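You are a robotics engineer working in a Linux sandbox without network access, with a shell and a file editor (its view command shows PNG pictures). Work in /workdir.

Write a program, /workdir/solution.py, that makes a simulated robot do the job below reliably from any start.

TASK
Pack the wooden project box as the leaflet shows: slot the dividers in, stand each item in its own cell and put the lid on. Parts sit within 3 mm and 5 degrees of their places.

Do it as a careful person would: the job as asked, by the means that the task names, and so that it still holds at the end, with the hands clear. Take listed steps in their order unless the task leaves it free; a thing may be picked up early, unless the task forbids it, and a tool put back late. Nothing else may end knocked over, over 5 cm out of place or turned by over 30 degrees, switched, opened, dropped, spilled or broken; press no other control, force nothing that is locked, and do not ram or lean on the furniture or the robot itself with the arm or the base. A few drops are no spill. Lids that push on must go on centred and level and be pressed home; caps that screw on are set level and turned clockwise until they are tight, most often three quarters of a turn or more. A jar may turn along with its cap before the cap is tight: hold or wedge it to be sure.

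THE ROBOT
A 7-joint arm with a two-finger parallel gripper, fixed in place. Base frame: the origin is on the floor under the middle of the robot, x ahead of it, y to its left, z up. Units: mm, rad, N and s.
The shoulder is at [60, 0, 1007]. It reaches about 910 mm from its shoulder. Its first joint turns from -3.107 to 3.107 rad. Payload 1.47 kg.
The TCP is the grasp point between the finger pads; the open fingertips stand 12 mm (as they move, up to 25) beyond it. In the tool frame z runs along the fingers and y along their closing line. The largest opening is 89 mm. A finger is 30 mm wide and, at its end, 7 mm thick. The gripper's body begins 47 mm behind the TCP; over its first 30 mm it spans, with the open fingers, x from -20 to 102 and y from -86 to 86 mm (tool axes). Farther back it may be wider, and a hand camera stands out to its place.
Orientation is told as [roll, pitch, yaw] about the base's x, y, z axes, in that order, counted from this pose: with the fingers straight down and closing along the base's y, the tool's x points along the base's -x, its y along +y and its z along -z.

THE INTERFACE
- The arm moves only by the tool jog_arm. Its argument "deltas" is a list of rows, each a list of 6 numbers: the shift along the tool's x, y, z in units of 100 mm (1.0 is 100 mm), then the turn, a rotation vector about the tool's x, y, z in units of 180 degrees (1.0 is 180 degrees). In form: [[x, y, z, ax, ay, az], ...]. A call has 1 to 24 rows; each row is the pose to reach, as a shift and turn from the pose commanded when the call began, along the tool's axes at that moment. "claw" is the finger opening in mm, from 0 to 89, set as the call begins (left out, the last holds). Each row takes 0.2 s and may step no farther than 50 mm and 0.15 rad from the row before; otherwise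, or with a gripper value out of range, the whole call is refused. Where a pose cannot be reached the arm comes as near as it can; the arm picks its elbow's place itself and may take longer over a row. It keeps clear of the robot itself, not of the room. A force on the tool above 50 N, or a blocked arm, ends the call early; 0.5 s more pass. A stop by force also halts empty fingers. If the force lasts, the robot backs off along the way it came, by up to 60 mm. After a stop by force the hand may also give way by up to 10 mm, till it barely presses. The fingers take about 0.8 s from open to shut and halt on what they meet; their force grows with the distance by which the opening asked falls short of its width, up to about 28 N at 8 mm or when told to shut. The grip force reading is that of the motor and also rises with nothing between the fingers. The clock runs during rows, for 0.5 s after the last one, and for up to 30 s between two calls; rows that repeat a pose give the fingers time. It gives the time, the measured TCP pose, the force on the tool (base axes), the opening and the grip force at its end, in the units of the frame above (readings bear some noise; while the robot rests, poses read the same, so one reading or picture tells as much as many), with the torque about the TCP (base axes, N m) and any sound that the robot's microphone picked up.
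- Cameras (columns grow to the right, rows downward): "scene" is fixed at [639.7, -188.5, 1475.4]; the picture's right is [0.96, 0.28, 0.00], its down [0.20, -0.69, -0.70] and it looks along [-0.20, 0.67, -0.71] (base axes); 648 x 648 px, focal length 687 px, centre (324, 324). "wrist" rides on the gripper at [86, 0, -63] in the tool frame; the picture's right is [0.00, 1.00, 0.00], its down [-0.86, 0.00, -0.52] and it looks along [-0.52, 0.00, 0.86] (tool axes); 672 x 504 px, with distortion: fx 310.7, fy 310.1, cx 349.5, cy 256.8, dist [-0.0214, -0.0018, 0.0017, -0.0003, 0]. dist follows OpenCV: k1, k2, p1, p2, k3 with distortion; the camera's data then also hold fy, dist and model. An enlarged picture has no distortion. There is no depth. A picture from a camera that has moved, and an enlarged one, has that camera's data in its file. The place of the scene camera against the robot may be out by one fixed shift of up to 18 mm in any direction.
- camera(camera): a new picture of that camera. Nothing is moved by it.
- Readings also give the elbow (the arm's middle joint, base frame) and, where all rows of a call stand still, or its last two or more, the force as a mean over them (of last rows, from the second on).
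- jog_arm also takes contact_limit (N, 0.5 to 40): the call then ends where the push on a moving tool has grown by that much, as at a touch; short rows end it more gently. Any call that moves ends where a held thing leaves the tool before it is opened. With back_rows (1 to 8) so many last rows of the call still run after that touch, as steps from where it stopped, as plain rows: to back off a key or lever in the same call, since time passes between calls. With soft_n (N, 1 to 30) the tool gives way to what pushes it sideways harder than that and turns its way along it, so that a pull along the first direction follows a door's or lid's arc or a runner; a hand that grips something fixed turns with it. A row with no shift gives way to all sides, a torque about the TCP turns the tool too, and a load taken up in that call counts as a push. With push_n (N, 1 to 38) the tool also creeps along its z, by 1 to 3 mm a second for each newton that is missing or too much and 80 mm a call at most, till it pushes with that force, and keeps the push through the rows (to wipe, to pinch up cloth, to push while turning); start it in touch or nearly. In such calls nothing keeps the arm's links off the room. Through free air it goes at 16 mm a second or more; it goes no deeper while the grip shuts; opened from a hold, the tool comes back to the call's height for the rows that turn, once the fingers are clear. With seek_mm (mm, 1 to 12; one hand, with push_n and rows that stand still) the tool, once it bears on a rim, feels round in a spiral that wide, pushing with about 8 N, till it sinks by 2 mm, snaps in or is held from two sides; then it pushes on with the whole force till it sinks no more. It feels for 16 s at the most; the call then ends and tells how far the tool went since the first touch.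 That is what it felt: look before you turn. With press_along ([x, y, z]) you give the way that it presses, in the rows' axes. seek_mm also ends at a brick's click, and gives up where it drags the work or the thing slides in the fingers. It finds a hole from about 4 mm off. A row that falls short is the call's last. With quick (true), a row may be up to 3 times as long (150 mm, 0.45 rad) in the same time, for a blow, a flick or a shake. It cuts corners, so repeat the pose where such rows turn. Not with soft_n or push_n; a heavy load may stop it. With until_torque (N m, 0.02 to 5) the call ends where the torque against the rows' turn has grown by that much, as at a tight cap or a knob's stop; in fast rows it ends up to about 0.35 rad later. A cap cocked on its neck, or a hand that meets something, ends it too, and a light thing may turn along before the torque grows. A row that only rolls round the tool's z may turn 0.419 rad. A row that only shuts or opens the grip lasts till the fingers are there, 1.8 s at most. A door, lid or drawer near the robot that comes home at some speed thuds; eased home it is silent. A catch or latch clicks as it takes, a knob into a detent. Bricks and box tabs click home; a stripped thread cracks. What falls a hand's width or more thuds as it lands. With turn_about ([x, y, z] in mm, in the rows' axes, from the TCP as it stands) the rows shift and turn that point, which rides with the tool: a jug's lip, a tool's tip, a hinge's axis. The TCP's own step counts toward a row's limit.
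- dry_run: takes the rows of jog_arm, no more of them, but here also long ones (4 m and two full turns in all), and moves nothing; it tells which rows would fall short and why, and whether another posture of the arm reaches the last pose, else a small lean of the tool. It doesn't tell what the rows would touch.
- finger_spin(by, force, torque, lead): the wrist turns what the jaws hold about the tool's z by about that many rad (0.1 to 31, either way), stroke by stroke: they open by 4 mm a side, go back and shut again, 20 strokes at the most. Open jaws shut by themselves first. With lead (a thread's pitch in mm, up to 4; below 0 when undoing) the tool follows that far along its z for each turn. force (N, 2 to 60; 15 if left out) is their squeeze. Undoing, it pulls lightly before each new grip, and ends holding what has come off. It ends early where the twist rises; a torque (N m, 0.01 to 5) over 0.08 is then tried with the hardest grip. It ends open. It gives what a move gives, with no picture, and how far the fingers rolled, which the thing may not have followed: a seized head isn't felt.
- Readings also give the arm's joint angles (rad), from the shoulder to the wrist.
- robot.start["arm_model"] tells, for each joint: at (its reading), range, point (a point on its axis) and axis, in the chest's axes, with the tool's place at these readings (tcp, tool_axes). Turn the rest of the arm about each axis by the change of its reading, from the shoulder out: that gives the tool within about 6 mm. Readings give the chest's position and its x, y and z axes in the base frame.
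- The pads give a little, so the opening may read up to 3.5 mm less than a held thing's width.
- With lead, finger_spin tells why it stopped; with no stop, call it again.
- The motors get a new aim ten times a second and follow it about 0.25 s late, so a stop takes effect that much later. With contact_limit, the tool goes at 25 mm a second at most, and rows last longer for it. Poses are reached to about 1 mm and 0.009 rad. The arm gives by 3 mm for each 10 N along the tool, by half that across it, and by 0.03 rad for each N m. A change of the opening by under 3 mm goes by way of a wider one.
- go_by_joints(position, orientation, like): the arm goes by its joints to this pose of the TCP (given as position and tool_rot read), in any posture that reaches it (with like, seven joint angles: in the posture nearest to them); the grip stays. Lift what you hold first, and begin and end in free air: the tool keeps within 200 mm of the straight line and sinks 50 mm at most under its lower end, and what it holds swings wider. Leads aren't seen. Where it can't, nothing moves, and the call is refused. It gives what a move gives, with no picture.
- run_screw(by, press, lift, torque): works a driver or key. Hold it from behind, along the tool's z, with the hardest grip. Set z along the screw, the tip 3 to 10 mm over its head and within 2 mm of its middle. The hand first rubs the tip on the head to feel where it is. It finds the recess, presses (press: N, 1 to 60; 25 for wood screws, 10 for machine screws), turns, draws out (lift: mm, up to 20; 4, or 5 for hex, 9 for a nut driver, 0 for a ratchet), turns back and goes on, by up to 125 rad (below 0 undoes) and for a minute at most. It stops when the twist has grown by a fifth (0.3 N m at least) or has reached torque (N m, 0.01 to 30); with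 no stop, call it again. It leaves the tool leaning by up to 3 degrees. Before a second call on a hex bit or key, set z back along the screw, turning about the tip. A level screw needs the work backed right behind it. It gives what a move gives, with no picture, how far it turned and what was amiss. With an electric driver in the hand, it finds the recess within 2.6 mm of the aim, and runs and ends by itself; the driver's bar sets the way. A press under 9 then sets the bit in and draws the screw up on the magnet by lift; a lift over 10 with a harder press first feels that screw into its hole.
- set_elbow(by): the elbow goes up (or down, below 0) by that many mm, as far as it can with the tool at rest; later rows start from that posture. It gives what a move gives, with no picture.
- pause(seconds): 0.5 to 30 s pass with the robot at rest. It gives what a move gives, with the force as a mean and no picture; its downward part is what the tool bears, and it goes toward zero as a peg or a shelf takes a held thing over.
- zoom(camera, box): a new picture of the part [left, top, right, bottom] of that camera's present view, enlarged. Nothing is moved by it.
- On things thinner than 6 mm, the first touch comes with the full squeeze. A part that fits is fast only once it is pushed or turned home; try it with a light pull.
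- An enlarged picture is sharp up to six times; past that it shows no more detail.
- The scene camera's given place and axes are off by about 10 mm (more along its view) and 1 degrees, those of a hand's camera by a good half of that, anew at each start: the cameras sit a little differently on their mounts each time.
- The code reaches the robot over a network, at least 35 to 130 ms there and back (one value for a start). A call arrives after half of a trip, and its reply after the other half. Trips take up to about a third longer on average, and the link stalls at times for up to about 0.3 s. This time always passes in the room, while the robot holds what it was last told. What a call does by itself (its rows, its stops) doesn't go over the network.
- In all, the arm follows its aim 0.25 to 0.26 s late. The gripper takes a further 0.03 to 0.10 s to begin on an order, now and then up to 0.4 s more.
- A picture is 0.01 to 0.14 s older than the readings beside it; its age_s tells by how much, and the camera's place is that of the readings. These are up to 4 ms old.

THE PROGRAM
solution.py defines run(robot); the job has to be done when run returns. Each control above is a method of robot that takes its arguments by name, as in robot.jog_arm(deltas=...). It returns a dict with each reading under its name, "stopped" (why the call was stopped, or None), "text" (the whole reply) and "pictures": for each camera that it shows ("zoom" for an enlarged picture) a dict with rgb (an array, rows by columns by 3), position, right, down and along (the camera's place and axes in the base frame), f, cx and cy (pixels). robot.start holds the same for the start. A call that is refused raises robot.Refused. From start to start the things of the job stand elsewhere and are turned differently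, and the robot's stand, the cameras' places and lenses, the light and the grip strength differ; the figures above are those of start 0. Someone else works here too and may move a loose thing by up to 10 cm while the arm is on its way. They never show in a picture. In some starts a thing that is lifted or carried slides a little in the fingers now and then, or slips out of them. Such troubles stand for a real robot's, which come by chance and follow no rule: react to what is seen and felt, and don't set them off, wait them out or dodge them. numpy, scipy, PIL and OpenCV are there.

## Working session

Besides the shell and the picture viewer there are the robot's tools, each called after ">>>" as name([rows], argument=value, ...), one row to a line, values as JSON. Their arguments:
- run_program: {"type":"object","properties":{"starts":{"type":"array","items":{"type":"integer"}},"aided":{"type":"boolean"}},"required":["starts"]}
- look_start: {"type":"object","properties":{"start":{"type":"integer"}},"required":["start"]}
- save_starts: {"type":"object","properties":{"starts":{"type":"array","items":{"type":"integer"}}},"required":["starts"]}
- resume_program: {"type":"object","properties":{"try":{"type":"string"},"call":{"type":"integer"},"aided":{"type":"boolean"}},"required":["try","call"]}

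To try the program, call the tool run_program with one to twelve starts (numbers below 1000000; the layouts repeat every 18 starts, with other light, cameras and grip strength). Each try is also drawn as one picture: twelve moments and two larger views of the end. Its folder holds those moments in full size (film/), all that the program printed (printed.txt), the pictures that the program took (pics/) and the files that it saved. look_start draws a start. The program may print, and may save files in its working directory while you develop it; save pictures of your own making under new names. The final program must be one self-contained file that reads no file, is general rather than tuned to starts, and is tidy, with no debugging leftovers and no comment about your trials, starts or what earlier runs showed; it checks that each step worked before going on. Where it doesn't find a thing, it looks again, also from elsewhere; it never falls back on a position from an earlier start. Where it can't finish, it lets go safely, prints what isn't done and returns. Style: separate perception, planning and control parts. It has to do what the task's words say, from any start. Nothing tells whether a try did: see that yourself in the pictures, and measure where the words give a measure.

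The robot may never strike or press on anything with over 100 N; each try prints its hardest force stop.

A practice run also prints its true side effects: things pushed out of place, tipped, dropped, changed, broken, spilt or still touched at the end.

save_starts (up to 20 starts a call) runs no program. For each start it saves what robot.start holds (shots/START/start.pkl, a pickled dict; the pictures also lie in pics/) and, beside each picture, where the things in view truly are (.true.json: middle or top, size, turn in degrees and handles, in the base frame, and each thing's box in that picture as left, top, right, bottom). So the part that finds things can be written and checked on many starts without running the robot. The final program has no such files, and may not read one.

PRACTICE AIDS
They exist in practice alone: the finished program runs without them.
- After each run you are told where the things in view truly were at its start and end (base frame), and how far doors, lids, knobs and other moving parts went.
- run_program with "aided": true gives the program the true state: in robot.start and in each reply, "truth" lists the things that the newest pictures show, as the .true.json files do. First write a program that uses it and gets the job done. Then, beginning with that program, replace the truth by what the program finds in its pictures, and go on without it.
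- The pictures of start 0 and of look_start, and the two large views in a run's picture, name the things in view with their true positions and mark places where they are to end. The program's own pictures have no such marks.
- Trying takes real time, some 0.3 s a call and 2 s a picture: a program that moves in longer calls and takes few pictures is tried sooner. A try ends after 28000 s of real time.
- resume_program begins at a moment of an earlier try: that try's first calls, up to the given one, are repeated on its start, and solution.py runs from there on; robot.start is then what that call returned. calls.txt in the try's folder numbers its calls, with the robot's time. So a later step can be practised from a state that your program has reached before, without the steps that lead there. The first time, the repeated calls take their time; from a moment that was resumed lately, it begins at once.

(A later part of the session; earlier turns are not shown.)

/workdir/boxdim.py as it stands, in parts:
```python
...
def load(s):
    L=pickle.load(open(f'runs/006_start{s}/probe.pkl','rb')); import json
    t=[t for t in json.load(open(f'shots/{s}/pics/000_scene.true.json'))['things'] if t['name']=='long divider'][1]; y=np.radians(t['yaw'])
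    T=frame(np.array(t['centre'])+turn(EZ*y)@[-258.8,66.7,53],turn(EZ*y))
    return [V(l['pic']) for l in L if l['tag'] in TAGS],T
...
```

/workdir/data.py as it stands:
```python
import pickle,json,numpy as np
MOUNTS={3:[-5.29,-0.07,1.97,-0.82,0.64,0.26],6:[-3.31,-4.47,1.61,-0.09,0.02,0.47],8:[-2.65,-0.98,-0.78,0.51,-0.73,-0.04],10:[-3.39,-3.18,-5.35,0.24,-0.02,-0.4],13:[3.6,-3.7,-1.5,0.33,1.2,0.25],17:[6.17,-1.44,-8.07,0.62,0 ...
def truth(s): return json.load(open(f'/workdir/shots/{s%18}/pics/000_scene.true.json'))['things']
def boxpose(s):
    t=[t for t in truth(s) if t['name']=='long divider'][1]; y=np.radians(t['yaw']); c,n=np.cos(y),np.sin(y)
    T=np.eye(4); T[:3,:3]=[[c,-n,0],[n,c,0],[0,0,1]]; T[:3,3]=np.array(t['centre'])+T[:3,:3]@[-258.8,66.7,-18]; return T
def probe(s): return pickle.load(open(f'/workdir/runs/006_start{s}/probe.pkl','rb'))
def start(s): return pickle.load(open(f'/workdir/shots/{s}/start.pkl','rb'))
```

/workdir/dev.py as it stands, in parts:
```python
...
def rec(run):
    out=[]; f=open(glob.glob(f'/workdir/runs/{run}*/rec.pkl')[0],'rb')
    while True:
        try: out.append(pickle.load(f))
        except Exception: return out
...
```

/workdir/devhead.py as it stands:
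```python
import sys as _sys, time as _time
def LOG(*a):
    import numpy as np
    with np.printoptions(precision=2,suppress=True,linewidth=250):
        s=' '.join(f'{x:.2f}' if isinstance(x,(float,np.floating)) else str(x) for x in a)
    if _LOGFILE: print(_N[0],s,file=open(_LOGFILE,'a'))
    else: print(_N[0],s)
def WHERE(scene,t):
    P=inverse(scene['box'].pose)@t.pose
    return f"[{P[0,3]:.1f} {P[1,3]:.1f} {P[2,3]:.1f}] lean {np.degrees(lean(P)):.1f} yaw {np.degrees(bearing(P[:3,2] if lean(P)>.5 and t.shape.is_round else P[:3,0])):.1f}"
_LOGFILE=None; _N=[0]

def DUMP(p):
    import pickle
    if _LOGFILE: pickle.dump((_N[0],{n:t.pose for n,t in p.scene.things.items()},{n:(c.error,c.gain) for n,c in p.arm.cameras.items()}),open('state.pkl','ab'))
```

>>> run_program(starts=[19,20,21,22,24,35])

```text
start 19: the program ran to its end; ended at 2911 s after 1627 calls; force stops 0; side effects: none; picture: runs/008_start19/film.png
truly, at the start (base frame, mm): long divider middle [528.0, -65.0, 767.0], turned -90.0 degrees; long divider middle [559.0, -65.0, 767.0], turned -90.0 degrees; short divider middle [435.0, -65.0, 767.0], turned -90.0 degrees; short divider middle [466.0, -65.0, 767.0], turned -90.0 degrees; short divider middle [497.0, -65.0, 767.0], turned -90.0 degrees; small dye bottle middle [490.0, 100.0, 778.0], turned 171.0 degrees; small dye bottle middle [489.0, 611.0, 769.0], turned -135.0 degrees; small dye bottle middle [453.0, 181.0, 778.0], turned 38.0 degrees; small dye bottle middle [607.0, 426.0, 778.0], turned -98.0 degrees; waxed thread spool middle [567.0, 640.0, 768.0], turned -24.0 degrees; waxed thread spool middle [503.0, 412.0, 777.0], turned -99.0 degrees; waxed thread spool middle [701.0, 461.0, 777.0], turned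 -162.0 degrees; waxed thread spool middle [406.0, 268.0, 777.0], turned 66.0 degrees; edge slicker middle [468.0, 249.0, 778.0], turned -150.0 degrees; beeswax stick middle [433.0, 417.0, 776.0], turned -35.0 degrees; rivet tin middle [660.0, 525.0, 776.0], turned -22.0 degrees
truly, at the end (base frame, mm): long divider middle [528.0, -65.0, 767.0], turned -90.0 degrees; long divider middle [559.0, -65.0, 767.0], turned -90.0 degrees; short divider middle [435.0, -61.0, 767.0], turned -90.0 degrees; short divider middle [611.0, 179.0, 791.0], turned 12.0 degrees; short divider middle [628.0, 248.0, 772.0], turned 0.0 degrees; small dye bottle middle [673.0, 273.0, 783.0], turned -159.0 degrees; small dye bottle middle [672.0, 230.0, 783.0], turned -173.0 degrees; small dye bottle middle [675.0, 157.0, 783.0], turned 18.0 degrees; small dye bottle middle [684.0, 108.0, 783.0], turned -97.0 degrees; waxed thread spool middle [623.0, 273.0, 782.0], turned 36.0 degrees; waxed thread spool middle [622.0, 226.0, 782.0], turned -49.0 degrees; waxed thread spool middle [542.0, 401.0, 777.0], turned -163.0 degrees; waxed thread spool middle [623.0, 118.0, 782.0], turned 117.0 degrees; edge slicker middle [572.0, 274.0, 783.0], turned 172.0 degrees; beeswax stick middle [573.0, 223.0, 781.0], turned -82.0 degrees; rivet tin middle [484.0, 490.0, 776.0], turned -12.0 degrees
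short divider 1: it is not where it was
short divider 1: it is not where it was
short divider 1: it is not where it was
short divider 2: it met something on the way down
short divider 3: it met something on the way down
blue bottle: the fingers met something
blue bottle: the fingers met something
blue bottle: the fingers met something
blue bottle: the fingers met something
blue bottle: the fingers met something
black bottle: the hand cannot get at it
black bottle: the hand cannot get at it
black bottle: the hand cannot get at it
black bottle: the hand cannot get at it
black bottle: the hand cannot get at it
purple spool: it met something on the way down
purple spool: it met something on the way down
purple spool: it met something on the way down
purple spool: it met something on the way down
purple spool: it met something on the way down
rivet tin: it met something on the way down
rivet tin: it met something on the way down
rivet tin: it met something on the way down
rivet tin: it met something on the way down
rivet tin: it met something on the way down
lid: it met something on the way down
lid: it met something on the way down
lid: it met something on the way down
lid: it met something on the way down
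lid: it met something on the way down
lid: it met something on the way down
Not done: ['long divider 1', 'long divider 2', 'short divider 2', 'short divider 3', 'blue bottle', 'black bottle', 'purple spool', 'rivet tin', 'lid']

start 20: the program ran to its end; ended at 2258 s after 1262 calls; force stops 0; side effects: pb thread green on the floor; picture: runs/008_start20/film.png
truly, at the start (base frame, mm): long divider middle [525.0, 151.0, 767.0], turned -45.0 degrees; long divider middle [547.0, 172.0, 767.0], turned -45.0 degrees; short divider middle [460.0, 85.0, 767.0], turned -45.0 degrees; short divider middle [482.0, 107.0, 767.0], turned -45.0 degrees; short divider middle [503.0, 129.0, 767.0], turned -45.0 degrees; small dye bottle middle [322.0, 211.0, 778.0], turned 103.0 degrees; small dye bottle middle [90.0, 702.0, 769.0], turned 52.0 degrees; small dye bottle middle [177.0, 556.0, 778.0], turned -14.0 degrees; small dye bottle middle [350.0, 593.0, 778.0], turned 7.0 degrees; waxed thread spool middle [234.0, 674.0, 777.0], turned 71.0 degrees; waxed thread spool middle [58.0, 441.0, 777.0], turned -50.0 degrees; waxed thread spool middle [21.0, 523.0, 777.0], turned -11.0 degrees; waxed thread spool middle [127.0, 488.0, 777.0], turned 110.0 degrees; edge slicker middle [2.0, 595.0, 769.0], turned -75.0 degrees; beeswax stick middle [195.0, 463.0, 776.0], turned -96.0 degrees; rivet tin middle [260.0, 347.0, 776.0], turned 133.0 degrees
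truly, at the end (base frame, mm): long divider middle [526.0, 151.0, 767.0], turned -45.0 degrees; long divider middle [548.0, 173.0, 767.0], turned -45.0 degrees; short divider middle [459.0, 84.0, 767.0], turned -45.0 degrees; short divider middle [469.0, 99.0, 768.0], turned -45.0 degrees; short divider middle [388.0, 436.0, 771.0], turned 66.0 degrees; small dye bottle middle [378.0, 503.0, 783.0], turned 154.0 degrees; small dye bottle middle [426.0, 461.0, 783.0], turned -4.0 degrees; small dye bottle middle [465.0, 420.0, 783.0], turned -49.0 degrees; small dye bottle middle [334.0, 604.0, 778.0], turned 7.0 degrees; waxed thread spool middle [357.0, 459.0, 782.0], turned 126.0 degrees; waxed thread spool middle [-35.0, 311.0, 17.0], turned -60.0 degrees; short leather stamp middle [259.0, 528.0, 778.0], turned -122.0 degrees; clear box lid middle [684.0, 248.0, 767.0], turned -54.0 degrees; wooden project box middle [409.0, 413.0, 784.0], turned -46.0 degrees; project box work board middle [449.0, 442.0, 750.0], turned -45.0 degrees; teal t-shirt middle [905.0, -114.0, 761.0], its own corners (two of the hem, then the upper outer ends) [[926.0, -297.0, 742.0], [987.0, -298.0, 742.0], [964.0, -53.0, 786.0], [905.0, -190.0, 767.0]], the middle of its top edge [771.0, -2.0, 767.0], 24% lying open
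short divider 1: it met something on the way down
short divider 2: it met something on the way down
short divider 3: the fingers met something
short divider 3: the fingers met something
short divider 3: the fingers met something
short divider 3: the fingers met something
short divider 3: the fingers met something
short divider 3: the fingers met something
orange bottle: the fingers met something
orange bottle: the fingers met something
black bottle: it met something on the way down
black bottle: it met something on the way down
black bottle: it met something on the way down
black bottle: it met something on the way down
black bottle: it met something on the way down
black bottle: it met something on the way down
cream spool: it met something on the way down
green spool: it met something on the way down
purple spool: the arm was stopped on its way
teal spool: it is not where it was
edge slicker: the arm was stopped on its way
edge slicker: the arm was stopped on its way
beeswax stick: the arm was stopped on its way
rivet tin: the fingers met something
leather stamp: it met something on the way down
lid: it met something on the way down
lid: it met something on the way down
lid: it met something on the way down
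lid: it met something on the way down
lid: it met something on the way down
lid: it met something on the way down
Not done: ['long divider 1', 'long divider 2', 'short divider 1', 'short divider 2', 'short divider 3', 'orange bottle', 'black bottle', 'green spool', 'purple spool', 'teal spool', 'edge slicker', 'beeswax stick', 'rivet tin', 'leather stamp', 'lid']

start 21: the program ran to its end; ended at 2999 s after 1662 calls; force stops 0; side effects: none; picture: runs/008_start21/film.png
truly, at the start (base frame, mm): long divider middle [667.0, 9.0, 767.0], turned -45.0 degrees; long divider middle [689.0, 31.0, 767.0], turned -45.0 degrees; short divider middle [601.0, -57.0, 767.0], turned -45.0 degrees; short divider middle [623.0, -35.0, 767.0], turned -45.0 degrees; short divider middle [645.0, -13.0, 767.0], turned -45.0 degrees; small dye bottle middle [362.0, 270.0, 778.0], turned 151.0 degrees; small dye bottle middle [154.0, 498.0, 755.0], turned -134.0 degrees; small dye bottle middle [220.0, 349.0, 778.0], turned -128.0 degrees; small dye bottle middle [372.0, 431.0, 778.0], turned -173.0 degrees; waxed thread spool middle [414.0, 483.0, 777.0], turned -4.0 degrees; waxed thread spool middle [315.0, 361.0, 777.0], turned 134.0 degrees; waxed thread spool middle [243.0, 573.0, 768.0], turned -114.0 degrees; waxed thread spool middle [412.0, 166.0, 777.0], turned -89.0 degrees; edge slicker middle [270.0, 293.0, 778.0], turned -21.0 degrees; beeswax stick middle [520.0, 115.0, 776.0], turned -86.0 degrees; rivet tin middle [137.0, 386.0, 776.0], turned 82.0 degrees
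truly, at the end (base frame, mm): long divider middle [667.0, 9.0, 767.0], turned -45.0 degrees; long divider middle [689.0, 31.0, 767.0], turned -45.0 degrees; short divider middle [588.0, 36.0, 761.0], turned -39.0 degrees; short divider middle [548.0, 276.0, 799.0], turned 41.0 degrees; short divider middle [513.0, 314.0, 772.0], turned 43.0 degrees; small dye bottle middle [521.0, 345.0, 783.0], turned 124.0 degrees; small dye bottle middle [560.0, 319.0, 783.0], turned 48.0 degrees; small dye bottle middle [594.0, 288.0, 783.0], turned -149.0 degrees; small dye bottle middle [633.0, 246.0, 783.0], turned 138.0 degrees; waxed thread spool middle [490.0, 330.0, 782.0], turned -101.0 degrees; waxed thread spool middle [526.0, 290.0, 782.0], turned 33.0 degrees; waxed thread spool middle [562.0, 251.0, 782.0], turned -94.0 degrees; waxed thread spool middle [604.0, 211.0, 782.0], turned -164.0 degrees; edge slicker middle [459.0, 290.0, 783.0], turned -27.0 degrees; beeswax stick middle [522.0, 118.0, 776.0], turned -88.0 degrees; rivet tin middle [533.0, 213.0, 781.0], turned 48.0 degrees
short divider 1: it slipped out of the fingers
short divider 1: it is not where it was
short divider 2: it met something on the way down
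short divider 3: it met something on the way down
short divider 3: it slipped out of the fingers
short divider 3: it slipped out of the fingers
orange bottle: the fingers met something
blue bottle: the fingers did not close on it
blue bottle: the fingers met something
blue bottle: the fingers met something
blue bottle: the fingers met something
blue bottle: the fingers met something
purple spool: it met something on the way down
purple spool: it met something on the way down
purple spool: it met something on the way down
purple spool: it met something on the way down
purple spool: the fingers met something
beeswax stick: it met something on the way down
beeswax stick: it met something on the way down
beeswax stick: it met something on the way down
beeswax stick: it met something on the way down
beeswax stick: it met something on the way down
beeswax stick: it met something on the way down
rivet tin: the fingers met something
rivet tin: the fingers met something
rivet tin: the fingers met something
rivet tin: the fingers met something
rivet tin: the fingers met something
leather stamp: it met something on the way down
leather stamp: it met something on the way down
leather stamp: it slipped out of the fingers
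leather stamp: it met something on the way down
leather stamp: it met something on the way down
leather stamp: it met something on the way down
lid: it met something on the way down
lid: it met something on the way down
lid: it met something on the way down
lid: it met something on the way down
lid: it met something on the way down
lid: it met something on the way down
Not done: ['long divider 1', 'long divider 2', 'short divider 2', 'short divider 3', 'blue bottle', 'purple spool', 'beeswax stick', 'rivet tin', 'leather stamp', 'lid']

start 22: the program ran to its end; ended at 2757 s after 1526 calls; force stops 0; side effects: none; picture: runs/008_start22/film.png
truly, at the start (base frame, mm): long divider middle [525.0, 80.0, 767.0], turned -45.0 degrees; long divider middle [547.0, 102.0, 767.0], turned -45.0 degrees; short divider middle [460.0, 14.0, 767.0], turned -45.0 degrees; short divider middle [482.0, 36.0, 767.0], turned -45.0 degrees; short divider middle [503.0, 58.0, 767.0], turned -45.0 degrees; small dye bottle middle [250.0, 261.0, 778.0], turned -92.0 degrees; small dye bottle middle [130.0, 659.0, 769.0], turned -44.0 degrees; small dye bottle middle [269.0, 177.0, 778.0], turned -168.0 degrees; small dye bottle middle [281.0, 514.0, 778.0], turned 166.0 degrees; waxed thread spool middle [337.0, 222.0, 777.0], turned 115.0 degrees; waxed thread spool middle [110.0, 484.0, 777.0], turned -128.0 degrees; waxed thread spool middle [165.0, 435.0, 777.0], turned -138.0 degrees; waxed thread spool middle [224.0, 605.0, 777.0], turned -98.0 degrees; edge slicker middle [73.0, 530.0, 778.0], turned 48.0 degrees; beeswax stick middle [-9.0, 513.0, 767.0], turned -53.0 degrees; rivet tin middle [60.0, 590.0, 767.0], turned 54.0 degrees
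truly, at the end (base frame, mm): long divider middle [525.0, 79.0, 767.0], turned -45.0 degrees; long divider middle [547.0, 101.0, 767.0], turned -45.0 degrees; short divider middle [439.0, 270.0, 793.0], turned 55.0 degrees; short divider middle [409.0, 331.0, 772.0], turned 45.0 degrees; short divider middle [372.0, 368.0, 772.0], turned 45.0 degrees; small dye bottle middle [389.0, 420.0, 783.0], turned -58.0 degrees; small dye bottle middle [424.0, 383.0, 783.0], turned -78.0 degrees; small dye bottle middle [455.0, 351.0, 783.0], turned 179.0 degrees; small dye bottle middle [505.0, 302.0, 783.0], turned 135.0 degrees; waxed thread spool middle [352.0, 385.0, 782.0], turned -150.0 degrees; waxed thread spool middle [387.0, 349.0, 782.0], turned -73.0 degrees; waxed thread spool middle [420.0, 311.0, 782.0], turned 100.0 degrees; waxed thread spool middle [223.0, 587.0, 777.0], turned -100.0 degrees; edge slicker middle [315.0, 351.0, 783.0], turned 2.0 degrees; beeswax stick middle [352.0, 314.0, 781.0], turned -108.0 degrees; rivet tin middle [62.0, 591.0, 767.0], turned 54.0 degrees
short divider 2: it is not where it was
short divider 2: it is not where it was
short divider 3: it met something on the way down
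blue bottle: the fingers did not close on it
blue bottle: the fingers met something
blue bottle: the fingers met something
blue bottle: the fingers met something
blue bottle: the fingers met something
teal spool: it met something on the way down
teal spool: it met something on the way down
teal spool: it met something on the way down
teal spool: it met something on the way down
teal spool: it met something on the way down
teal spool: it met something on the way down
rivet tin: it met something on the way down
rivet tin: it met something on the way down
rivet tin: it met something on the way down
rivet tin: it met something on the way down
rivet tin: it met something on the way down
rivet tin: it met something on the way down
leather stamp: it met something on the way down
leather stamp: it met something on the way down
leather stamp: it met something on the way down
leather stamp: it met something on the way down
leather stamp: it met something on the way down
leather stamp: it met something on the way down
lid: it met something on the way down
lid: it met something on the way down
lid: it met something on the way down
lid: it met something on the way down
lid: it met something on the way down
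lid: it met something on the way down
Not done: ['long divider 1', 'long divider 2', 'short divider 3', 'blue bottle', 'teal spool', 'rivet tin', 'leather stamp', 'lid']

start 24: the program ran to its end; ended at 2639 s after 1491 calls; force stops 0; side effects: none; picture: runs/008_start24/film.png
truly, at the start (base frame, mm): long divider middle [596.0, 221.0, 767.0], turned -45.0 degrees; long divider middle [618.0, 243.0, 767.0], turned -45.0 degrees; short divider middle [530.0, 155.0, 767.0], turned -45.0 degrees; short divider middle [552.0, 177.0, 767.0], turned -45.0 degrees; short divider middle [574.0, 199.0, 767.0], turned -45.0 degrees; small dye bottle middle [314.0, 704.0, 778.0], turned 64.0 degrees; small dye bottle middle [92.0, 715.0, 769.0], turned 31.0 degrees; small dye bottle middle [232.0, 502.0, 778.0], turned 111.0 degrees; small dye bottle middle [280.0, 761.0, 778.0], turned -34.0 degrees; waxed thread spool middle [351.0, 662.0, 777.0], turned 139.0 degrees; waxed thread spool middle [151.0, 551.0, 777.0], turned -168.0 degrees; waxed thread spool middle [194.0, 816.0, 757.0], turned 43.0 degrees; waxed thread spool middle [267.0, 379.0, 777.0], turned 161.0 degrees; edge slicker middle [255.0, 442.0, 778.0], turned 138.0 degrees; beeswax stick middle [218.0, 587.0, 776.0], turned 12.0 degrees; rivet tin middle [298.0, 623.0, 776.0], turned 110.0 degrees
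truly, at the end (base frame, mm): long divider middle [596.0, 221.0, 767.0], turned -45.0 degrees; long divider middle [618.0, 243.0, 767.0], turned -45.0 degrees; short divider middle [525.0, 161.0, 767.0], turned -45.0 degrees; short divider middle [502.0, 448.0, 767.0], turned 19.0 degrees; short divider middle [446.0, 500.0, 772.0], turned 48.0 degrees; small dye bottle middle [456.0, 549.0, 783.0], turned 40.0 degrees; small dye bottle middle [494.0, 516.0, 783.0], turned -4.0 degrees; small dye bottle middle [546.0, 427.0, 783.0], turned 63.0 degrees; small dye bottle middle [577.0, 438.0, 783.0], turned -62.0 degrees; waxed thread spool middle [423.0, 511.0, 782.0], turned -153.0 degrees; waxed thread spool middle [462.0, 477.0, 782.0], turned -109.0 degrees; waxed thread spool middle [194.0, 816.0, 757.0], turned 43.0 degrees; waxed thread spool middle [537.0, 395.0, 782.0], turned 62.0 degrees; edge slicker middle [390.0, 474.0, 783.0], turned 116.0 degrees; beeswax stick middle [216.0, 586.0, 776.0], turned 12.0 degrees; rivet tin middle [260.0, 659.0, 767.0], turned 47.0 degrees
short divider 1: it is not where it was
short divider 2: it met something on the way down
short divider 3: it met something on the way down
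blue bottle: the fingers met something
blue bottle: the fingers met something
purple spool: the hand cannot get at it
purple spool: the hand cannot get at it
purple spool: the hand cannot get at it
purple spool: the hand cannot get at it
purple spool: the hand cannot get at it
purple spool: the hand cannot get at it
beeswax stick: it met something on the way down
beeswax stick: it met something on the way down
beeswax stick: it met something on the way down
beeswax stick: it met something on the way down
beeswax stick: it met something on the way down
beeswax stick: it met something on the way down
rivet tin: it met something on the way down
rivet tin: it met something on the way down
rivet tin: it met something on the way down
rivet tin: it slipped out of the fingers
rivet tin: it is not where it was
rivet tin: it is not where it was
leather stamp: the fingers met something
leather stamp: the fingers met something
leather stamp: the fingers met something
leather stamp: the fingers met something
leather stamp: the fingers met something
lid: it met something on the way down
lid: it met something on the way down
lid: it met something on the way down
lid: it met something on the way down
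lid: it met something on the way down
lid: it met something on the way down
Not done: ['long divider 1', 'long divider 2', 'short divider 2', 'short divider 3', 'blue bottle', 'purple spool', 'beeswax stick', 'rivet tin', 'leather stamp', 'lid']

start 35: the program ran to its end; ended at 2658 s after 1415 calls; force stops 0; side effects: pb dye black on the floor; picture: runs/008_start35/film.png
truly, at the start (base frame, mm): long divider middle [525.0, 221.0, 767.0], turned -45.0 degrees; long divider middle [547.0, 243.0, 767.0], turned -45.0 degrees; short divider middle [460.0, 155.0, 767.0], turned -45.0 degrees; short divider middle [482.0, 177.0, 767.0], turned -45.0 degrees; short divider middle [504.0, 199.0, 767.0], turned -45.0 degrees; small dye bottle middle [395.0, 304.0, 778.0], turned 131.0 degrees; small dye bottle middle [154.0, 655.0, 778.0], turned 111.0 degrees; small dye bottle middle [91.0, 540.0, 778.0], turned -6.0 degrees; small dye bottle middle [133.0, 461.0, 778.0], turned -125.0 degrees; waxed thread spool middle [212.0, 382.0, 777.0], turned 54.0 degrees; waxed thread spool middle [226.0, 705.0, 777.0], turned -82.0 degrees; waxed thread spool middle [69.0, 743.0, 768.0], turned -110.0 degrees; waxed thread spool middle [292.0, 354.0, 777.0], turned 17.0 degrees; edge slicker middle [296.0, 682.0, 778.0], turned 14.0 degrees; beeswax stick middle [3.0, 683.0, 756.0], turned 46.0 degrees; rivet tin middle [225.0, 472.0, 776.0], turned -22.0 degrees
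truly, at the end (base frame, mm): long divider middle [526.0, 222.0, 767.0], turned -45.0 degrees; long divider middle [548.0, 243.0, 767.0], turned -45.0 degrees; short divider middle [465.0, 157.0, 775.0], turned -41.0 degrees; short divider middle [405.0, 469.0, 772.0], turned 45.0 degrees; short divider middle [367.0, 507.0, 772.0], turned 45.0 degrees; small dye bottle middle [402.0, 287.0, 778.0], turned 139.0 degrees; small dye bottle middle [424.0, 527.0, 783.0], turned 64.0 degrees; small dye bottle middle [460.0, 490.0, 783.0], turned -50.0 degrees; small dye bottle middle [118.0, 470.0, 15.0], turned -32.0 degrees; waxed thread spool middle [350.0, 528.0, 782.0], turned 120.0 degrees; waxed thread spool middle [387.0, 491.0, 782.0], turned -37.0 degrees; waxed thread spool middle [425.0, 455.0, 782.0], turned -104.0 degrees; waxed thread spool middle [464.0, 417.0, 782.0], turned 93.0 degrees; edge slicker middle [307.0, 483.0, 783.0], turned -106.0 degrees; beeswax stick middle [356.0, 458.0, 781.0], turned -56.0 degrees; rivet tin middle [393.0, 422.0, 781.0], turned -48.0 degrees
short divider 2: it is not where it was
short divider 3: it met something on the way down
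short divider 3: it met something on the way down
short divider 3: it met something on the way down
short divider 3: it is not where it was
short divider 3: it met something on the way down
short divider 3: it met something on the way down
red bottle: it met something on the way down
red bottle: it met something on the way down
red bottle: it met something on the way down
red bottle: it met something on the way down
red bottle: it met something on the way down
red bottle: it met something on the way down
black bottle: it met something on the way down
black bottle: it met something on the way down
black bottle: it met something on the way down
black bottle: it met something on the way down
black bottle: it met something on the way down
edge slicker: the hand cannot get at it
edge slicker: the hand cannot get at it
edge slicker: the hand cannot get at it
edge slicker: the hand cannot get at it
lid: it met something on the way down
lid: it met something on the way down
Not done: ['long divider 1', 'long divider 2', 'short divider 3', 'red bottle', 'black bottle', 'edge slicker']
```

```bash
cd /workdir; for s in 19 22; do grep -v "   jog\|   refine" runs/008_start$s/log.txt | grep -v " find " | head -32 | cut -c1-170; done
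```

```text
25 box [625.02 195.4  749.38] -89.97 0.83 [-2.9  -1.09  8.    0.97 -0.26  0.13] 5 6
29 confirm long divider 1 2 0.00 [260.0 -66.2 0.0] lean 0.0 yaw 0.0
53 FAILED long divider 1 it was not found
57 confirm long divider 2 2 0.00 [260.0 -97.2 0.0] lean 0.0 yaw 0.0
81 FAILED long divider 2 it was not found
85 confirm short divider 1 2 0.83 [259.7 -128.2 0.0] lean 0.0 yaw 0.0
85 elbow before [-2.2   0.62  2.27  2.88 -1.75  0.9   2.46]
86 elbow after [-2.58  0.45  2.63  2.87 -1.69  0.66  2.5 ] [ 0.13  0.09 -1.26]
86 move short divider 1 w 3.00 tilt 0.00 0.00 cost 0.87 to [-52.0 0.0 5.0] lean 0.0 yaw 90.0
88 confirm short divider 1 1 0.85 [260.5 -128.3 0.0] lean 0.0 yaw -0.0
91 grip short divider 1 2.70 3.00
93 hold short divider 1 0.76 moved 0.98 [ 0.07  0.09 -0.58] [ 0.03  0.29 -0.07]
97 hold short divider 1 0.73 moved 2.61 [-0.37 -0.11  1.09] [-0.03 -1.09 -0.11]
99 work [  0.23  -0.5  -64.9 ] 64.90
102 work [ 0.66 -0.4   0.3 ] -0.30
103 pressed True [ 0.96 -0.6   0.3 ] [-0.1 -0.3  0.3]
109 confirm short divider 1 2 0.64 [-52.9 2.5 5.0] lean 0.0 yaw 90.1
109 elbow before [-1.6   0.36  1.92  2.24 -0.5   0.45  0.82]
110 elbow after [-2.12  0.17  2.4   2.27  0.01  0.4   0.46] [-0.14  0.55 -0.16]
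110 move short divider 1 w 3.00 tilt 0.00 0.00 cost 1.34 to [-52.0 0.0 5.0] lean 0.0 yaw 90.0
112 confirm short divider 1 1 0.70 [-52.9 5.7 5.2] lean 2.4 yaw 90.0
112 TROUBLE short divider 1 it is not where it was
117 confirm short divider 1 2 0.66 [-52.9 3.5 5.0] lean 0.0 yaw 90.0
117 elbow before [-1.64  0.3   1.94  2.24 -0.36  0.42  0.72]
118 elbow after [-1.79  0.22  2.08  2.25 -0.17  0.4   0.58] [-0.59  0.08 -1.07]
118 move short divider 1 w 3.00 tilt 0.00 0.00 cost 1.34 to [-52.0 0.0 5.0] lean 0.0 yaw 90.0
120 confirm short divider 1 1 0.81 [-53.3 5.0 5.0] lean 0.0 yaw 90.1
123 grip short divider 1 2.90 3.00
125 hold short divider 1 0.73 moved 9.18 [-9.15 -0.07  0.2 ] [-0.02 -0.14 -0.23]
129 hold short divider 1 0.72 moved 7.04 [ 6.76  0.01 -1.09] [ 0.   -0.23 -0.03]
131 work [  0.29   0.   -64.1 ] 64.10
134 work [ 0.79 -0.2   0.4 ] -0.40
25 box [410.62 331.82 748.92] -45.03 0.84 [ 0.11  1.34 -6.41  1.21  0.43  1.1 ] 5 6
29 confirm long divider 1 2 0.00 [259.8 -65.8 0.0] lean 0.0 yaw -0.0
54 FAILED long divider 1 it was not found
58 confirm long divider 2 2 0.00 [259.9 -96.7 0.0] lean 0.0 yaw 0.0
82 FAILED long divider 2 it was not found
84 confirm short divider 1 1 0.81 [260.2 -128.1 0.0] lean 0.0 yaw -0.0
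84 elbow before [-0.09 -0.01  0.5   2.34 -0.67  0.82  1.1 ]
85 elbow after [-0.09 -0.01  0.5   2.34 -0.67  0.82  1.1 ] [ 0.13  0.17 -0.52]
85 move short divider 1 w 3.00 tilt 0.00 0.00 cost 0.77 to [-52.0 0.0 5.0] lean 0.0 yaw 90.0
87 confirm short divider 1 1 0.87 [261.2 -128.0 0.0] lean 0.0 yaw -0.0
90 grip short divider 1 2.70 3.00
92 hold short divider 1 0.76 moved 1.46 [-0.64  0.13 -1.25] [ 0.04 -0.    0.18]
96 hold short divider 1 0.67 moved 4.64 [-1.13  0.04  4.39] [ 0.01 -0.05  0.41]
99 work [ 0.66 -0.47 -0.2 ] 0.20
100 pressed True [ 0.52 -0.04 -0.2 ] [0.3 0.2 0. ]
106 confirm short divider 1 2 0.77 [-51.5 1.6 5.0] lean 0.0 yaw 90.2
108 confirm short divider 2 1 0.79 [260.0 -159.0 0.0] lean 0.0 yaw 0.0
108 move short divider 2 w 3.00 tilt 0.00 0.00 cost 0.10 to [0.0 0.0 5.0] lean 0.0 yaw 90.0
110 confirm short divider 2 1 0.86 [261.4 -158.8 0.0] lean 0.0 yaw -0.1
113 grip short divider 2 2.70 3.00
115 hold short divider 2 0.75 moved 2.28 [-1.29  0.07  1.54] [ 0.02 -0.23  0.19]
119 hold short divider 2 0.70 moved 5.32 [ 4.1   0.13 -3.05] [0.04 0.24 0.08]
122 work [0.23 0.07 0.1 ] -0.10
123 pressed True [0.09 0.07 0.1 ] [ 0.1 -0.5  0.9]
129 confirm short divider 2 2 0.76 [0.5 3.3 5.0] lean 0.0 yaw 89.9
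129 elbow before [ 1.7  -0.4  -1.15  2.68  0.22  0.16 -0.29]
130 elbow after [ 1.43 -0.25 -0.81  2.63  0.79  0.25 -0.71] [ 0.54  0.73 -0.33]
130 move short divider 2 w 3.00 tilt 0.00 0.00 cost 0.00 to [0.0 0.0 5.0] lean 0.0 yaw 90.0
132 confirm short divider 2 1 0.83 [0.5 7.5 5.0] lean 0.0 yaw 89.9
132 TROUBLE short divider 2 it is not where it was
137 confirm short divider 2 2 0.75 [0.6 3.3 5.0] lean 0.0 yaw 89.9
137 elbow before [ 1.83 -0.5  -1.35  2.66 -0.25  0.16  0.05]
```

```bash
cd /workdir && for s in 19 20 21 22 24 35; do echo "== $s"; grep -v "   jog\|   refine" runs/008_start$s/log.txt | grep -B1 "SLID" | grep " hold " | cut -c1-130 | head -12; done; cat > k.py <<'EOF'
from dev import *
import collections,re
for s in (19,20,21,22,24,35):
    f=open(f'runs/008_start{s}/rec.pkl','rb'); C=collections.defaultdict(list); n=0
    while True:
        try: r=pickle.load(f)
        except Exception: break
        for k,v in r[2].items():
            if k=='stopped' and v and 'as much as was asked' not in v: C[re.sub(r'\d+','N',v)[:150]].append(n)
            if 'sound' in k or 'hear' in k or 'micro' in k: C[k+str(v)].append(n)
        n+=1
    print(s,dict(C))
EOF
python3 k.py
```

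```text
== 19
627 hold cream spool 0.46 moved 4.10 [ 3.64  0.16 -0.77] [0.05 3.93 0.01]
709 hold purple spool 0.25 moved 4.01 [ 3.47  0.03 -0.88] [ 0.04  3.93 -0.02]
838 hold teal spool 0.42 moved 13.13 [  6.33  -0.06 -10.12] [0.22 4.6  0.16]
1105 hold lid 0.37 moved 3.92 [-0.98 -0.02  0.96] [ 0.18 -1.26 -0.72]
1145 hold lid 0.32 moved 9.38 [ 1.55 -0.18 -8.38] [ 0.05  0.56 -0.07]
1148 hold lid 0.42 moved 5.38 [ 1.42  0.12 -4.  ] [-0.14  0.37 -0.47]
1171 hold lid 0.44 moved 7.74 [ 5.99 -0.13 -3.21] [-0.01 -0.48 -0.31]
1276 hold lid 0.38 moved 10.41 [ 0.5  -0.12 -7.62] [0.3  1.49 0.13]
1321 hold lid 0.34 moved 3.04 [ 1.23 -0.28 -1.58] [ 0.35  0.4  -0.56]
1382 hold lid 0.35 moved 9.42 [-0.18  0.01 -6.31] [0.31 1.62 0.74]
1405 hold lid 0.41 moved 3.99 [ 0.12  0.35 -1.19] [0.18 1.6  0.23]
1428 hold lid 0.34 moved 3.29 [ 0.97 -0.23 -1.96] [ 0.28 -0.52 -0.39]
== 20
745 hold cream spool 0.46 moved 3.76 [ 3.08  0.04 -1.39] [ 0.01  2.58 -0.1 ]
788 hold green spool 0.48 moved 3.98 [ 3.65 -0.11 -0.53] [ 0.04  3.7  -0.04]
== 21
633 hold cream spool 0.35 moved 3.84 [ 3.4   0.07 -0.76] [0.01 3.55 0.03]
826 hold teal spool 0.38 moved 4.46 [-4.15  0.45  0.04] [-0.07 -4.51 -0.12]
1102 hold leather stamp 0.69 moved 3.68 [-1.09 -0.09  3.17] [ 0.02 -1.35 -0.11]
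1121 hold leather stamp 0.67 moved 3.02 [ 0.62 -0.75  2.6 ] [ 0.24 -0.61 -0.03]
1233 hold leather stamp 0.66 moved 3.01 [0.17 0.22 2.45] [-0.14 -1.28 -0.02]
1284 hold lid 0.34 moved 7.01 [-4.32  0.2   2.65] [ 0.29 -0.23  0.79]
1307 hold lid 0.38 moved 4.32 [-1.64  0.14  0.31] [ 0.01 -0.81 -1.1 ]
1328 hold lid 0.45 moved 8.10 [0.82 0.44 0.54] [ 0.02  3.19 -1.51]
1373 hold lid 0.32 moved 11.95 [-8.59  0.5   5.97] [-0.42  0.88 -0.29]
1380 hold lid 0.53 moved 12.25 [ 8.64 -0.36 -6.8 ] [ 0.5  -0.45 -0.75]
1423 hold lid 0.34 moved 7.04 [ 1.69  0.32 -0.5 ] [-0.16 -2.19 -0.75]
1447 hold lid 0.31 moved 3.91 [-0.08  0.32 -1.71] [-0.19  1.08 -0.61]
== 22
463 hold black bottle 0.60 moved 3.61 [ 1.53  0.16 -2.44] [ 0.06 -0.93  0.01]
485 hold black bottle 0.59 moved 6.66 [ 4.76  0.18 -3.57] [-0.07 -0.75 -0.01]
537 hold green spool 0.59 moved 4.07 [ 3.57 -0.29 -1.23] [0.05 2.41 0.05]
576 hold purple spool 0.41 moved 5.03 [ 4.38  0.05 -1.9 ] [-0.09  1.96  0.01]
655 hold teal spool 0.54 moved 4.04 [ 3.46  0.15 -1.24] [-0.05  2.82  0.04]
685 hold teal spool 0.57 moved 3.93 [ 3.31  0.14 -1.26] [ 0.    2.86 -0.  ]
715 hold teal spool 0.58 moved 4.04 [ 3.41 -0.1  -1.29] [ 0.04  2.93 -0.02]
744 hold teal spool 0.53 moved 4.92 [ 4.07 -0.08 -2.2 ] [-0.01  1.9  -0.02]
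773 hold teal spool 0.57 moved 4.59 [ 3.86 -0.16 -1.74] [-0.01  2.45 -0.  ]
1011 hold leather stamp 0.63 moved 3.36 [ 1.4   0.5  -2.21] [-0.11 -0.99  0.04]
1097 hold leather stamp 0.63 moved 3.44 [ 2.88  0.14 -1.61] [-0.08  1.04 -0.03]
1125 hold leather stamp 0.63 moved 3.24 [ 1.65  0.29 -2.28] [-0.05 -0.56  0.03]
== 24
475 hold blue bottle 0.64 moved 12.16 [ 9.99 -0.12 -6.89] [0.06 0.17 0.01]
526 hold blue bottle 0.63 moved 4.67 [ 3.7  -0.34 -2.75] [0.11 0.25 0.  ]
586 hold cream spool 0.41 moved 3.39 [ 3.03  0.18 -0.19] [0.03 3.27 0.09]
677 hold teal spool 0.41 moved 4.17 [-3.77  0.09  0.73] [-0.02 -3.29 -0.09]
926 hold rivet tin 0.77 moved 4.21 [-4.01 -0.1   0.68] [-0.01 -1.86 -0.  ]
1039 hold leather stamp 0.40 moved 3.54 [-3.   -0.2   1.47] [ 0.05 -1.55 -0.04]
1244 hold lid 0.43 moved 8.34 [-1.34 -0.04  2.69] [-0.46  0.06  2.81]
1289 hold lid 0.46 moved 5.51 [-1.03  0.04  2.7 ] [-0.29 -0.32  1.59]
== 35
800 hold orange bottle 0.52 moved 5.30 [-4.41 -0.11  2.77] [-0.   -0.67  0.  ]
1057 hold teal spool 0.29 moved 7.36 [ 4.05 -0.16 -4.9 ] [-0.03  4.15 -0.07]
1076 hold teal spool 0.28 moved 8.40 [ 4.01  0.01 -7.07] [0.07 1.02 0.03]
1095 hold teal spool 0.28 moved 5.78 [ 1.26 -0.03 -5.14] [-0.03  1.63 -0.  ]
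1109 hold edge slicker 0.54 moved 5.39 [-2.47 -0.18  2.62] [0.02 2.23 0.03]
1130 hold edge slicker 0.54 moved 19.05 [14.1   0.09  9.96] [-0.15 -1.94 -0.05]
1268 hold lid 0.41 moved 8.66 [-1.39  0.54 -6.78] [ 0.36 -0.31 -1.18]
1291 hold lid 0.40 moved 8.73 [ 1.86 -0.42  6.31] [-0.36  0.98  0.1 ]
1355 hold lid 0.45 moved 3.16 [1.26 0.49 0.61] [-0.56  1.03  0.42]
1397 hold lid 0.37 moved 3.51 [1.44 0.29 0.43] [-0.64  1.35  0.15]
19 {}
20 {'heardthud': [797]}
21 {'stopped in row N: the held thing left the tool; the commanded pose is now the measured one': [117, 403, 419], 'heardthud': [1157]}
22 {}
24 {'stopped in row N: the held thing left the tool; the commanded pose is now the measured one': [973], 'heardthud': [973]}
35 {'heardthud': [970]}
```

```bash
cd /workdir && cat > lg.sh <<'EOF'
#!/bin/sh
# lg.sh run from to
awk -v a=$2 -v b=$3 '$1>=a && $1<=b' /workdir/runs/$1/log.txt | grep -v "   refine" | sed -e "s/{'contact_limit': \([0-9.]*\)}/L\1/; s/stopped in row \([0-9]*\): the force on the tool changed.*/TOUCH \1/; s/; the commanded.*//; s/  */ /g; s/\[ /[/g; s/ \]/]/g; s/{} //; s/ q \[[^]]*\]//" | cut -c1-190
EOF
chmod +x lg.sh; ./lg.sh 008_start21 88 124; echo; ./lg.sh 008_start24 962 978; echo;  ./lg.sh 008_start21 1150 1160
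```

```text
88 jog 179.10 3 [644.3 -12.2 788.6] err [-0.5 -0.1 -0.7] [-4. -4. 2.] F [0.18 -0.13 -0.07] [0.0, -0.02, 0.02] w 2.80 18.50 
88 grip short divider 1 2.80 3.00
90 hold short divider 1 0.76 moved 0.69 [-0.25 -0.16 0.08] [-0.05 0.09 -0.3]
91 jog 181.20 6 [644.9 -12.5 873.9] err [0.1 -0.4 -0.4] [-2. -2. 2.] F [0. -0.2 0.6] [-0.02, 0.0, 0.01] w 2.80 18.00 
92 jog 186.70 24 [514.9 299.1 877.9] err [0.5 0.5 -0.7] [-1. -1. 1.] F [0. -0.2 -0.9] [-0.01, -0.04, 0.01] w 2.80 18.10 
94 hold short divider 1 0.68 moved 2.19 [0.14 -0.03 1.65] [-0.01 -0.36 -0.16]
95 jog 188.20 3 [514.3 299.1 863.9] err [-0.1 0.5 -0.9] [-1. -1. 3.] F [0.4 0. 0.3] [0.03, 0.0, 0.02] w 2.80 17.80 
96 jog 189.80 24 L3 [514.7 298.6 858.2] err [0.3 -0. -0.1] [-3. -0. 1.] F [0. -0.3 -0.5] [-0.01, -0.01, -0.02] w 2.80 18.00 TOUCH 5
96 work [0.53 0.21 -64.6] 64.60
97 jog 192.40 10 [514.6 298.6 856.8] err [0.2 -0. 0.1] [-3. -0. 1.] F [-0.9 -0.2 -0.1] [-0.08, 0.06, -0.01] w 2.80 18.10 
98 jog 197.80 24 L3 [514.6 298.6 810.] err [0.2 -0. 0.7] [-3. -0. 1.] F [0.5 0. -0.5] [-0.03, -0.01, 0.01] w 2.80 18.10 
99 jog 200.60 10 L3 [515. 299. 793.5] err [0.6 0.4 -0.] [-4. 1. 1.] F [0.8 -0.3 0.1] [0.05, -0.06, 0.02] w 2.80 18.00 TOUCH 10
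99 work [0.7 0.14 0.1] -0.10
100 jog 202.10 12 L7 [514.6 298.6 793.4] err [0.2 -0. 0.] [-2. 2. 0.] F [0.2 0.5 -0.2] [0.04, -0.01, -0.04] w 2.80 18.70 TOUCH 5
100 pressed True [0.14 0.14 0.2] [0.2 0.5 -0.2]
101 jog 203.50 3 [514.7 298.7 793.5] err [0.3 0.1 0.1] [-2. 2. 0.] F [0.09 -0.17 0.25] [0.02, 0.0, -0.01] w 12.90 0.20 
102 jog 205.30 6 [515.5 299.7 879.1] err [1.1 1.1 0.7] [-2. -1. 1.] F [-0.1 -0.2 -0.6] [-0.01, -0.01, -0.01] w 12.90 0.10 
103 jog 208.20 11 [446.7 308.8 930.6] err [0.1 -0.5 -0.1] [-2. 2. 0.] F [-0.4 0.2 -0.6] [-0.05, 0.01, 0.04] w 88.80 0.00 
105 jog 211.40 12 [515.5 241.6 894.1] err [0.3 1. 0.8] [-3. -3. 4.] F [0.5 -0.2 -0.1] [0.01, 0.01, -0.02] w 88.80 0.10 
106 confirm short divider 1 2 0.62 [-52.9 3.7 4.1] lean 0.9 yaw 90.0
106 elbow before [-0.99 0.35 1.4 2.37 0.39 0.34 -0.6]
107 elbow after [-0.09 0.08 0.48 2.31 0.93 0.52 -0.98] [-0.12 1.26 0.87]
107 move short divider 1 w 3.00 tilt 0.92 0.00 cost 1.33 to [-52.0 0.0 5.0] lean 0.0 yaw 90.0
108 jog 216.20 11 [518.1 300.8 878.7] err [0.1 0.1 0.3] [3. -3. -6.] F [0. 0.1 -0.1] [0.02, 0.0, -0.02] w 14.50 0.00 
109 confirm short divider 1 1 0.87 [-52.8 1.6 5.0] lean 0.0 yaw 90.1
110 jog 218.00 5 [516.5 301.4 827.9] err [-0.9 0.2 -0.5] [0. -0. 2.] F [0.6 -1.2 0.5] [-0.01, 0.0, -0.03] w 14.50 0.00 
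111 jog 220.20 8 L5 [517.7 302.2 793.3] err [0.7 0.6 -0.1] [2. -2. 4.] F [-0.4 -0.4 0.5] [-0.02, -0.01, -0.01] w 14.50 0.00 
112 jog 222.00 3 [517.9 301.9 793.3] err [0.9 0.3 -0.1] [0. -3. 0.] F [0.22 -0.21 -0.12] [0.01, -0.07, -0.09] w 3.00 18.30 
112 grip short divider 1 3.00 3.00
114 hold short divider 1 0.58 moved 9.95 [-9.46 -0.11 -1.52] [-0.03 0.38 -0.45]
115 jog 224.10 6 [516.8 302.3 878.4] err [-0.2 0.7 0.] [2. -2. 2.] F [-0.1 0.4 0.6] [-0.01, -0.03, 0.01] w 0.00 17.00 
116 TROUBLE short divider 1 it slipped out of the fingers
117 jog 225.10 3 [516.8 302.3 878.6] err [-0.2 0.7 0.] [1. -2. 4.] F [0.5 1.3 0.1] [0.0, 0.02, 0.02] w 0.00 17.10 stopped in row 1: the held thing left the tool
118 jog 227.90 11 [447.3 311.8 930.4] err [-0.4 -0.5 -0.3] [0. -4. 4.] F [0.2 0.3 -0.3] [-0.01, 0.01, -0.02] w 88.70 0.00 
120 jog 231.10 12 [516.7 244.1 893.4] err [0.1 0.2 0.1] [0. 1. 7.] F [0.2 0.8 0.2] [0.0, 0.02, -0.02] w 88.70 0.00 
121 confirm short divider 1 2 0.75 [-53.5 3.2 5.0] lean 0.0 yaw 90.1
121 move short divider 1 w 3.00 tilt 0.00 0.00 cost 1.32 to [-52.0 0.0 5.0] lean 0.0 yaw 90.0
122 jog 234.20 11 [515.8 302.4 879.4] err [-0. 0.3 0.1] [1. -1. 6.] F [0.7 -0.1 0.2] [0.02, 0.0, 0.01] w 14.60 0.00 
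123 confirm short divider 1 1 0.87 [-53.5 -9.5 5.0] lean 0.0 yaw 90.2
123 TROUBLE short divider 1 it is not where it was
124 jog 235.40 2 [514.9 303.4 889.4] err [-0.9 1.3 -0.1] [2. -2. 6.] F [-0.6 0. 0.1] [0.0, -0.01, 0.01] w 14.60 0.10 

963 jog 1696.80 12 [310.7 576.9 865.6] err [0.2 1.5 0.3] [-1. 1. 1.] F [-0.1 0.5 0.4] [0.01, 0.0, -0.01] w 89.00 0.00 
964 confirm rivet tin 2 0.79 [-236.3 -24.8 0.0] lean 0.0 yaw 45.1
964 elbow before [-1.6 -0.46 2.67 1.94 1.21 0.52 -0.85]
965 elbow after [-1.9 -0.42 3.02 1.96 1.03 0.41 -0.77] [0.15 0.96 0.17]
965 move rivet tin w 36.00 tilt 0.00 0.00 cost 0.02 to [26.0 -50.0 5.0] lean 0.0 yaw 90.0
966 jog 1701.00 11 [295.3 624.3 892.] err [-0.6 0.6 0.1] [3. 1. -2.] F [-0.2 0.7 0.] [0.04, 0.01, 0.03] w 53.80 0.00 
967 confirm rivet tin 1 0.76 [-235.7 -24.8 0.0] lean 0.0 yaw 45.1
968 jog 1702.70 5 [297. 624.6 843.] err [0.6 1.4 1.1] [3. 1. -2.] F [-0.7 -0.5 0.] [0.0, -0.01, 0.0] w 53.80 0.00 
969 jog 1704.90 8 L5 [296.6 623.6 807.7] err [0.2 0.4 0.8] [3. 1. -2.] F [-0.5 -0.1 -0.1] [-0.01, 0.0, -0.04] w 53.80 0.00 
970 jog 1706.40 3 [296.7 623.5 807.9] err [0.3 0.3 1.] [3. 1. -2.] F [-0.06 0.05 0.16] [0.0, -0.04, 0.02] w 36.30 27.30 
970 grip rivet tin 36.30 36.00
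971 hold rivet tin 0.70 moved 0.86 [-0.39 0.1 0.67] [-0.02 0.11 -0.]
972 jog 1708.30 6 [297.9 623.2 892.1] err [1.5 -0. 0.2] [3. 1. -2.] F [0. 0.2 -1.3] [0.01, 0.0, 0.02] w 36.30 27.30 
973 jog 1710.50 19 [315.9 603.1 917.6] err [0. 0. 0.] [0. 0. 0.] F [2.1 0. 0.1] [0.05, 0.21, -0.02] w 0.20 22.70 stopped in row 8: the held thing left the tool
974 TROUBLE rivet tin it slipped out of the fingers
975 jog 1713.40 11 [269.5 578.7 865.4] err [-3.6 2. -0.3] [-0. 3. 7.] F [-0.5 -0.7 0.3] [0.02, -0.04, -0.06] w 88.80 0.00 
977 jog 1716.60 12 [337.7 550.4 903.] err [-2.9 2.4 0.2] [-3. 6. 7.] F [0.1 0. 0.7] [0.02, -0.01, 0.03] w 88.80 0.00 
978 confirm rivet tin 2 0.02 [-216.6 -26.9 0.0] lean 0.0 yaw 42.7

1150 hold leather stamp 0.67 moved 1.79 [0.73 -0.38 1.07] [0.11 -0.61 -0.03]
1151 jog 2088.20 18 L5 [570.8 172.8 888.8] err [-0.8 0.8 0.] [1. 4. -3.] F [0.3 -1. -0.1] [0.01, -0.07, -0.01] w 17.50 21.30 TOUCH 6
1151 stand [-0.82 0.83 68.2]
1152 jog 2089.40 3 [571.8 171.2 904.7] err [0.2 -0.8 -0.9] [0. 6. -3.] F [0.2 0.3 -1.1] [0.02, -0.04, 0.02] w 17.50 21.10 
1153 jog 2090.20 1 [571.7 171.3 904.3] err [0.1 -0.7 -1.3] [0. 6. -3.] F [-0.1 -0.21 -1.16] [-0.01, -0.01, 0.01] w 17.50 20.90 
1154 hold leather stamp 0.66 moved 1.59 [0.31 -0.41 0.63] [0.05 -1.03 -0.05]
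1155 jog 2092.10 18 L5 [571.9 171.9 888.8] err [0.3 -0.1 0.] [1. 4. -3.] F [-0.5 0.3 -0.5] [0.06, -0.03, -0.01] w 17.50 21.00 TOUCH 5
1155 stand [0.28 -0.07 68.2]
1156 jog 2093.30 3 [571.8 171.7 905.2] err [0.2 -0.3 -0.4] [0. 6. -3.] F [1.2 0.4 -1.2] [0.02, 0.02, 0.0] w 17.50 21.10 
1157 jog 2098.40 22 [362.2 527.3 901.6] err [0.8 0.8 1.] [-1. 3. 0.] F [-0.3 1.1 0.2] [0.01, 0.02, 0.0] w 0.00 12.50 heard: thud 
1158 TROUBLE leather stamp it slipped out of the fingers
1159 jog 2101.40 11 [316.7 506.7 869.] err [1.2 0.5 0.9] [3. 5. -2.] F [-0.2 -0.3 0.] [0.03, 0.02, 0.0] w 88.90 0.10 
```

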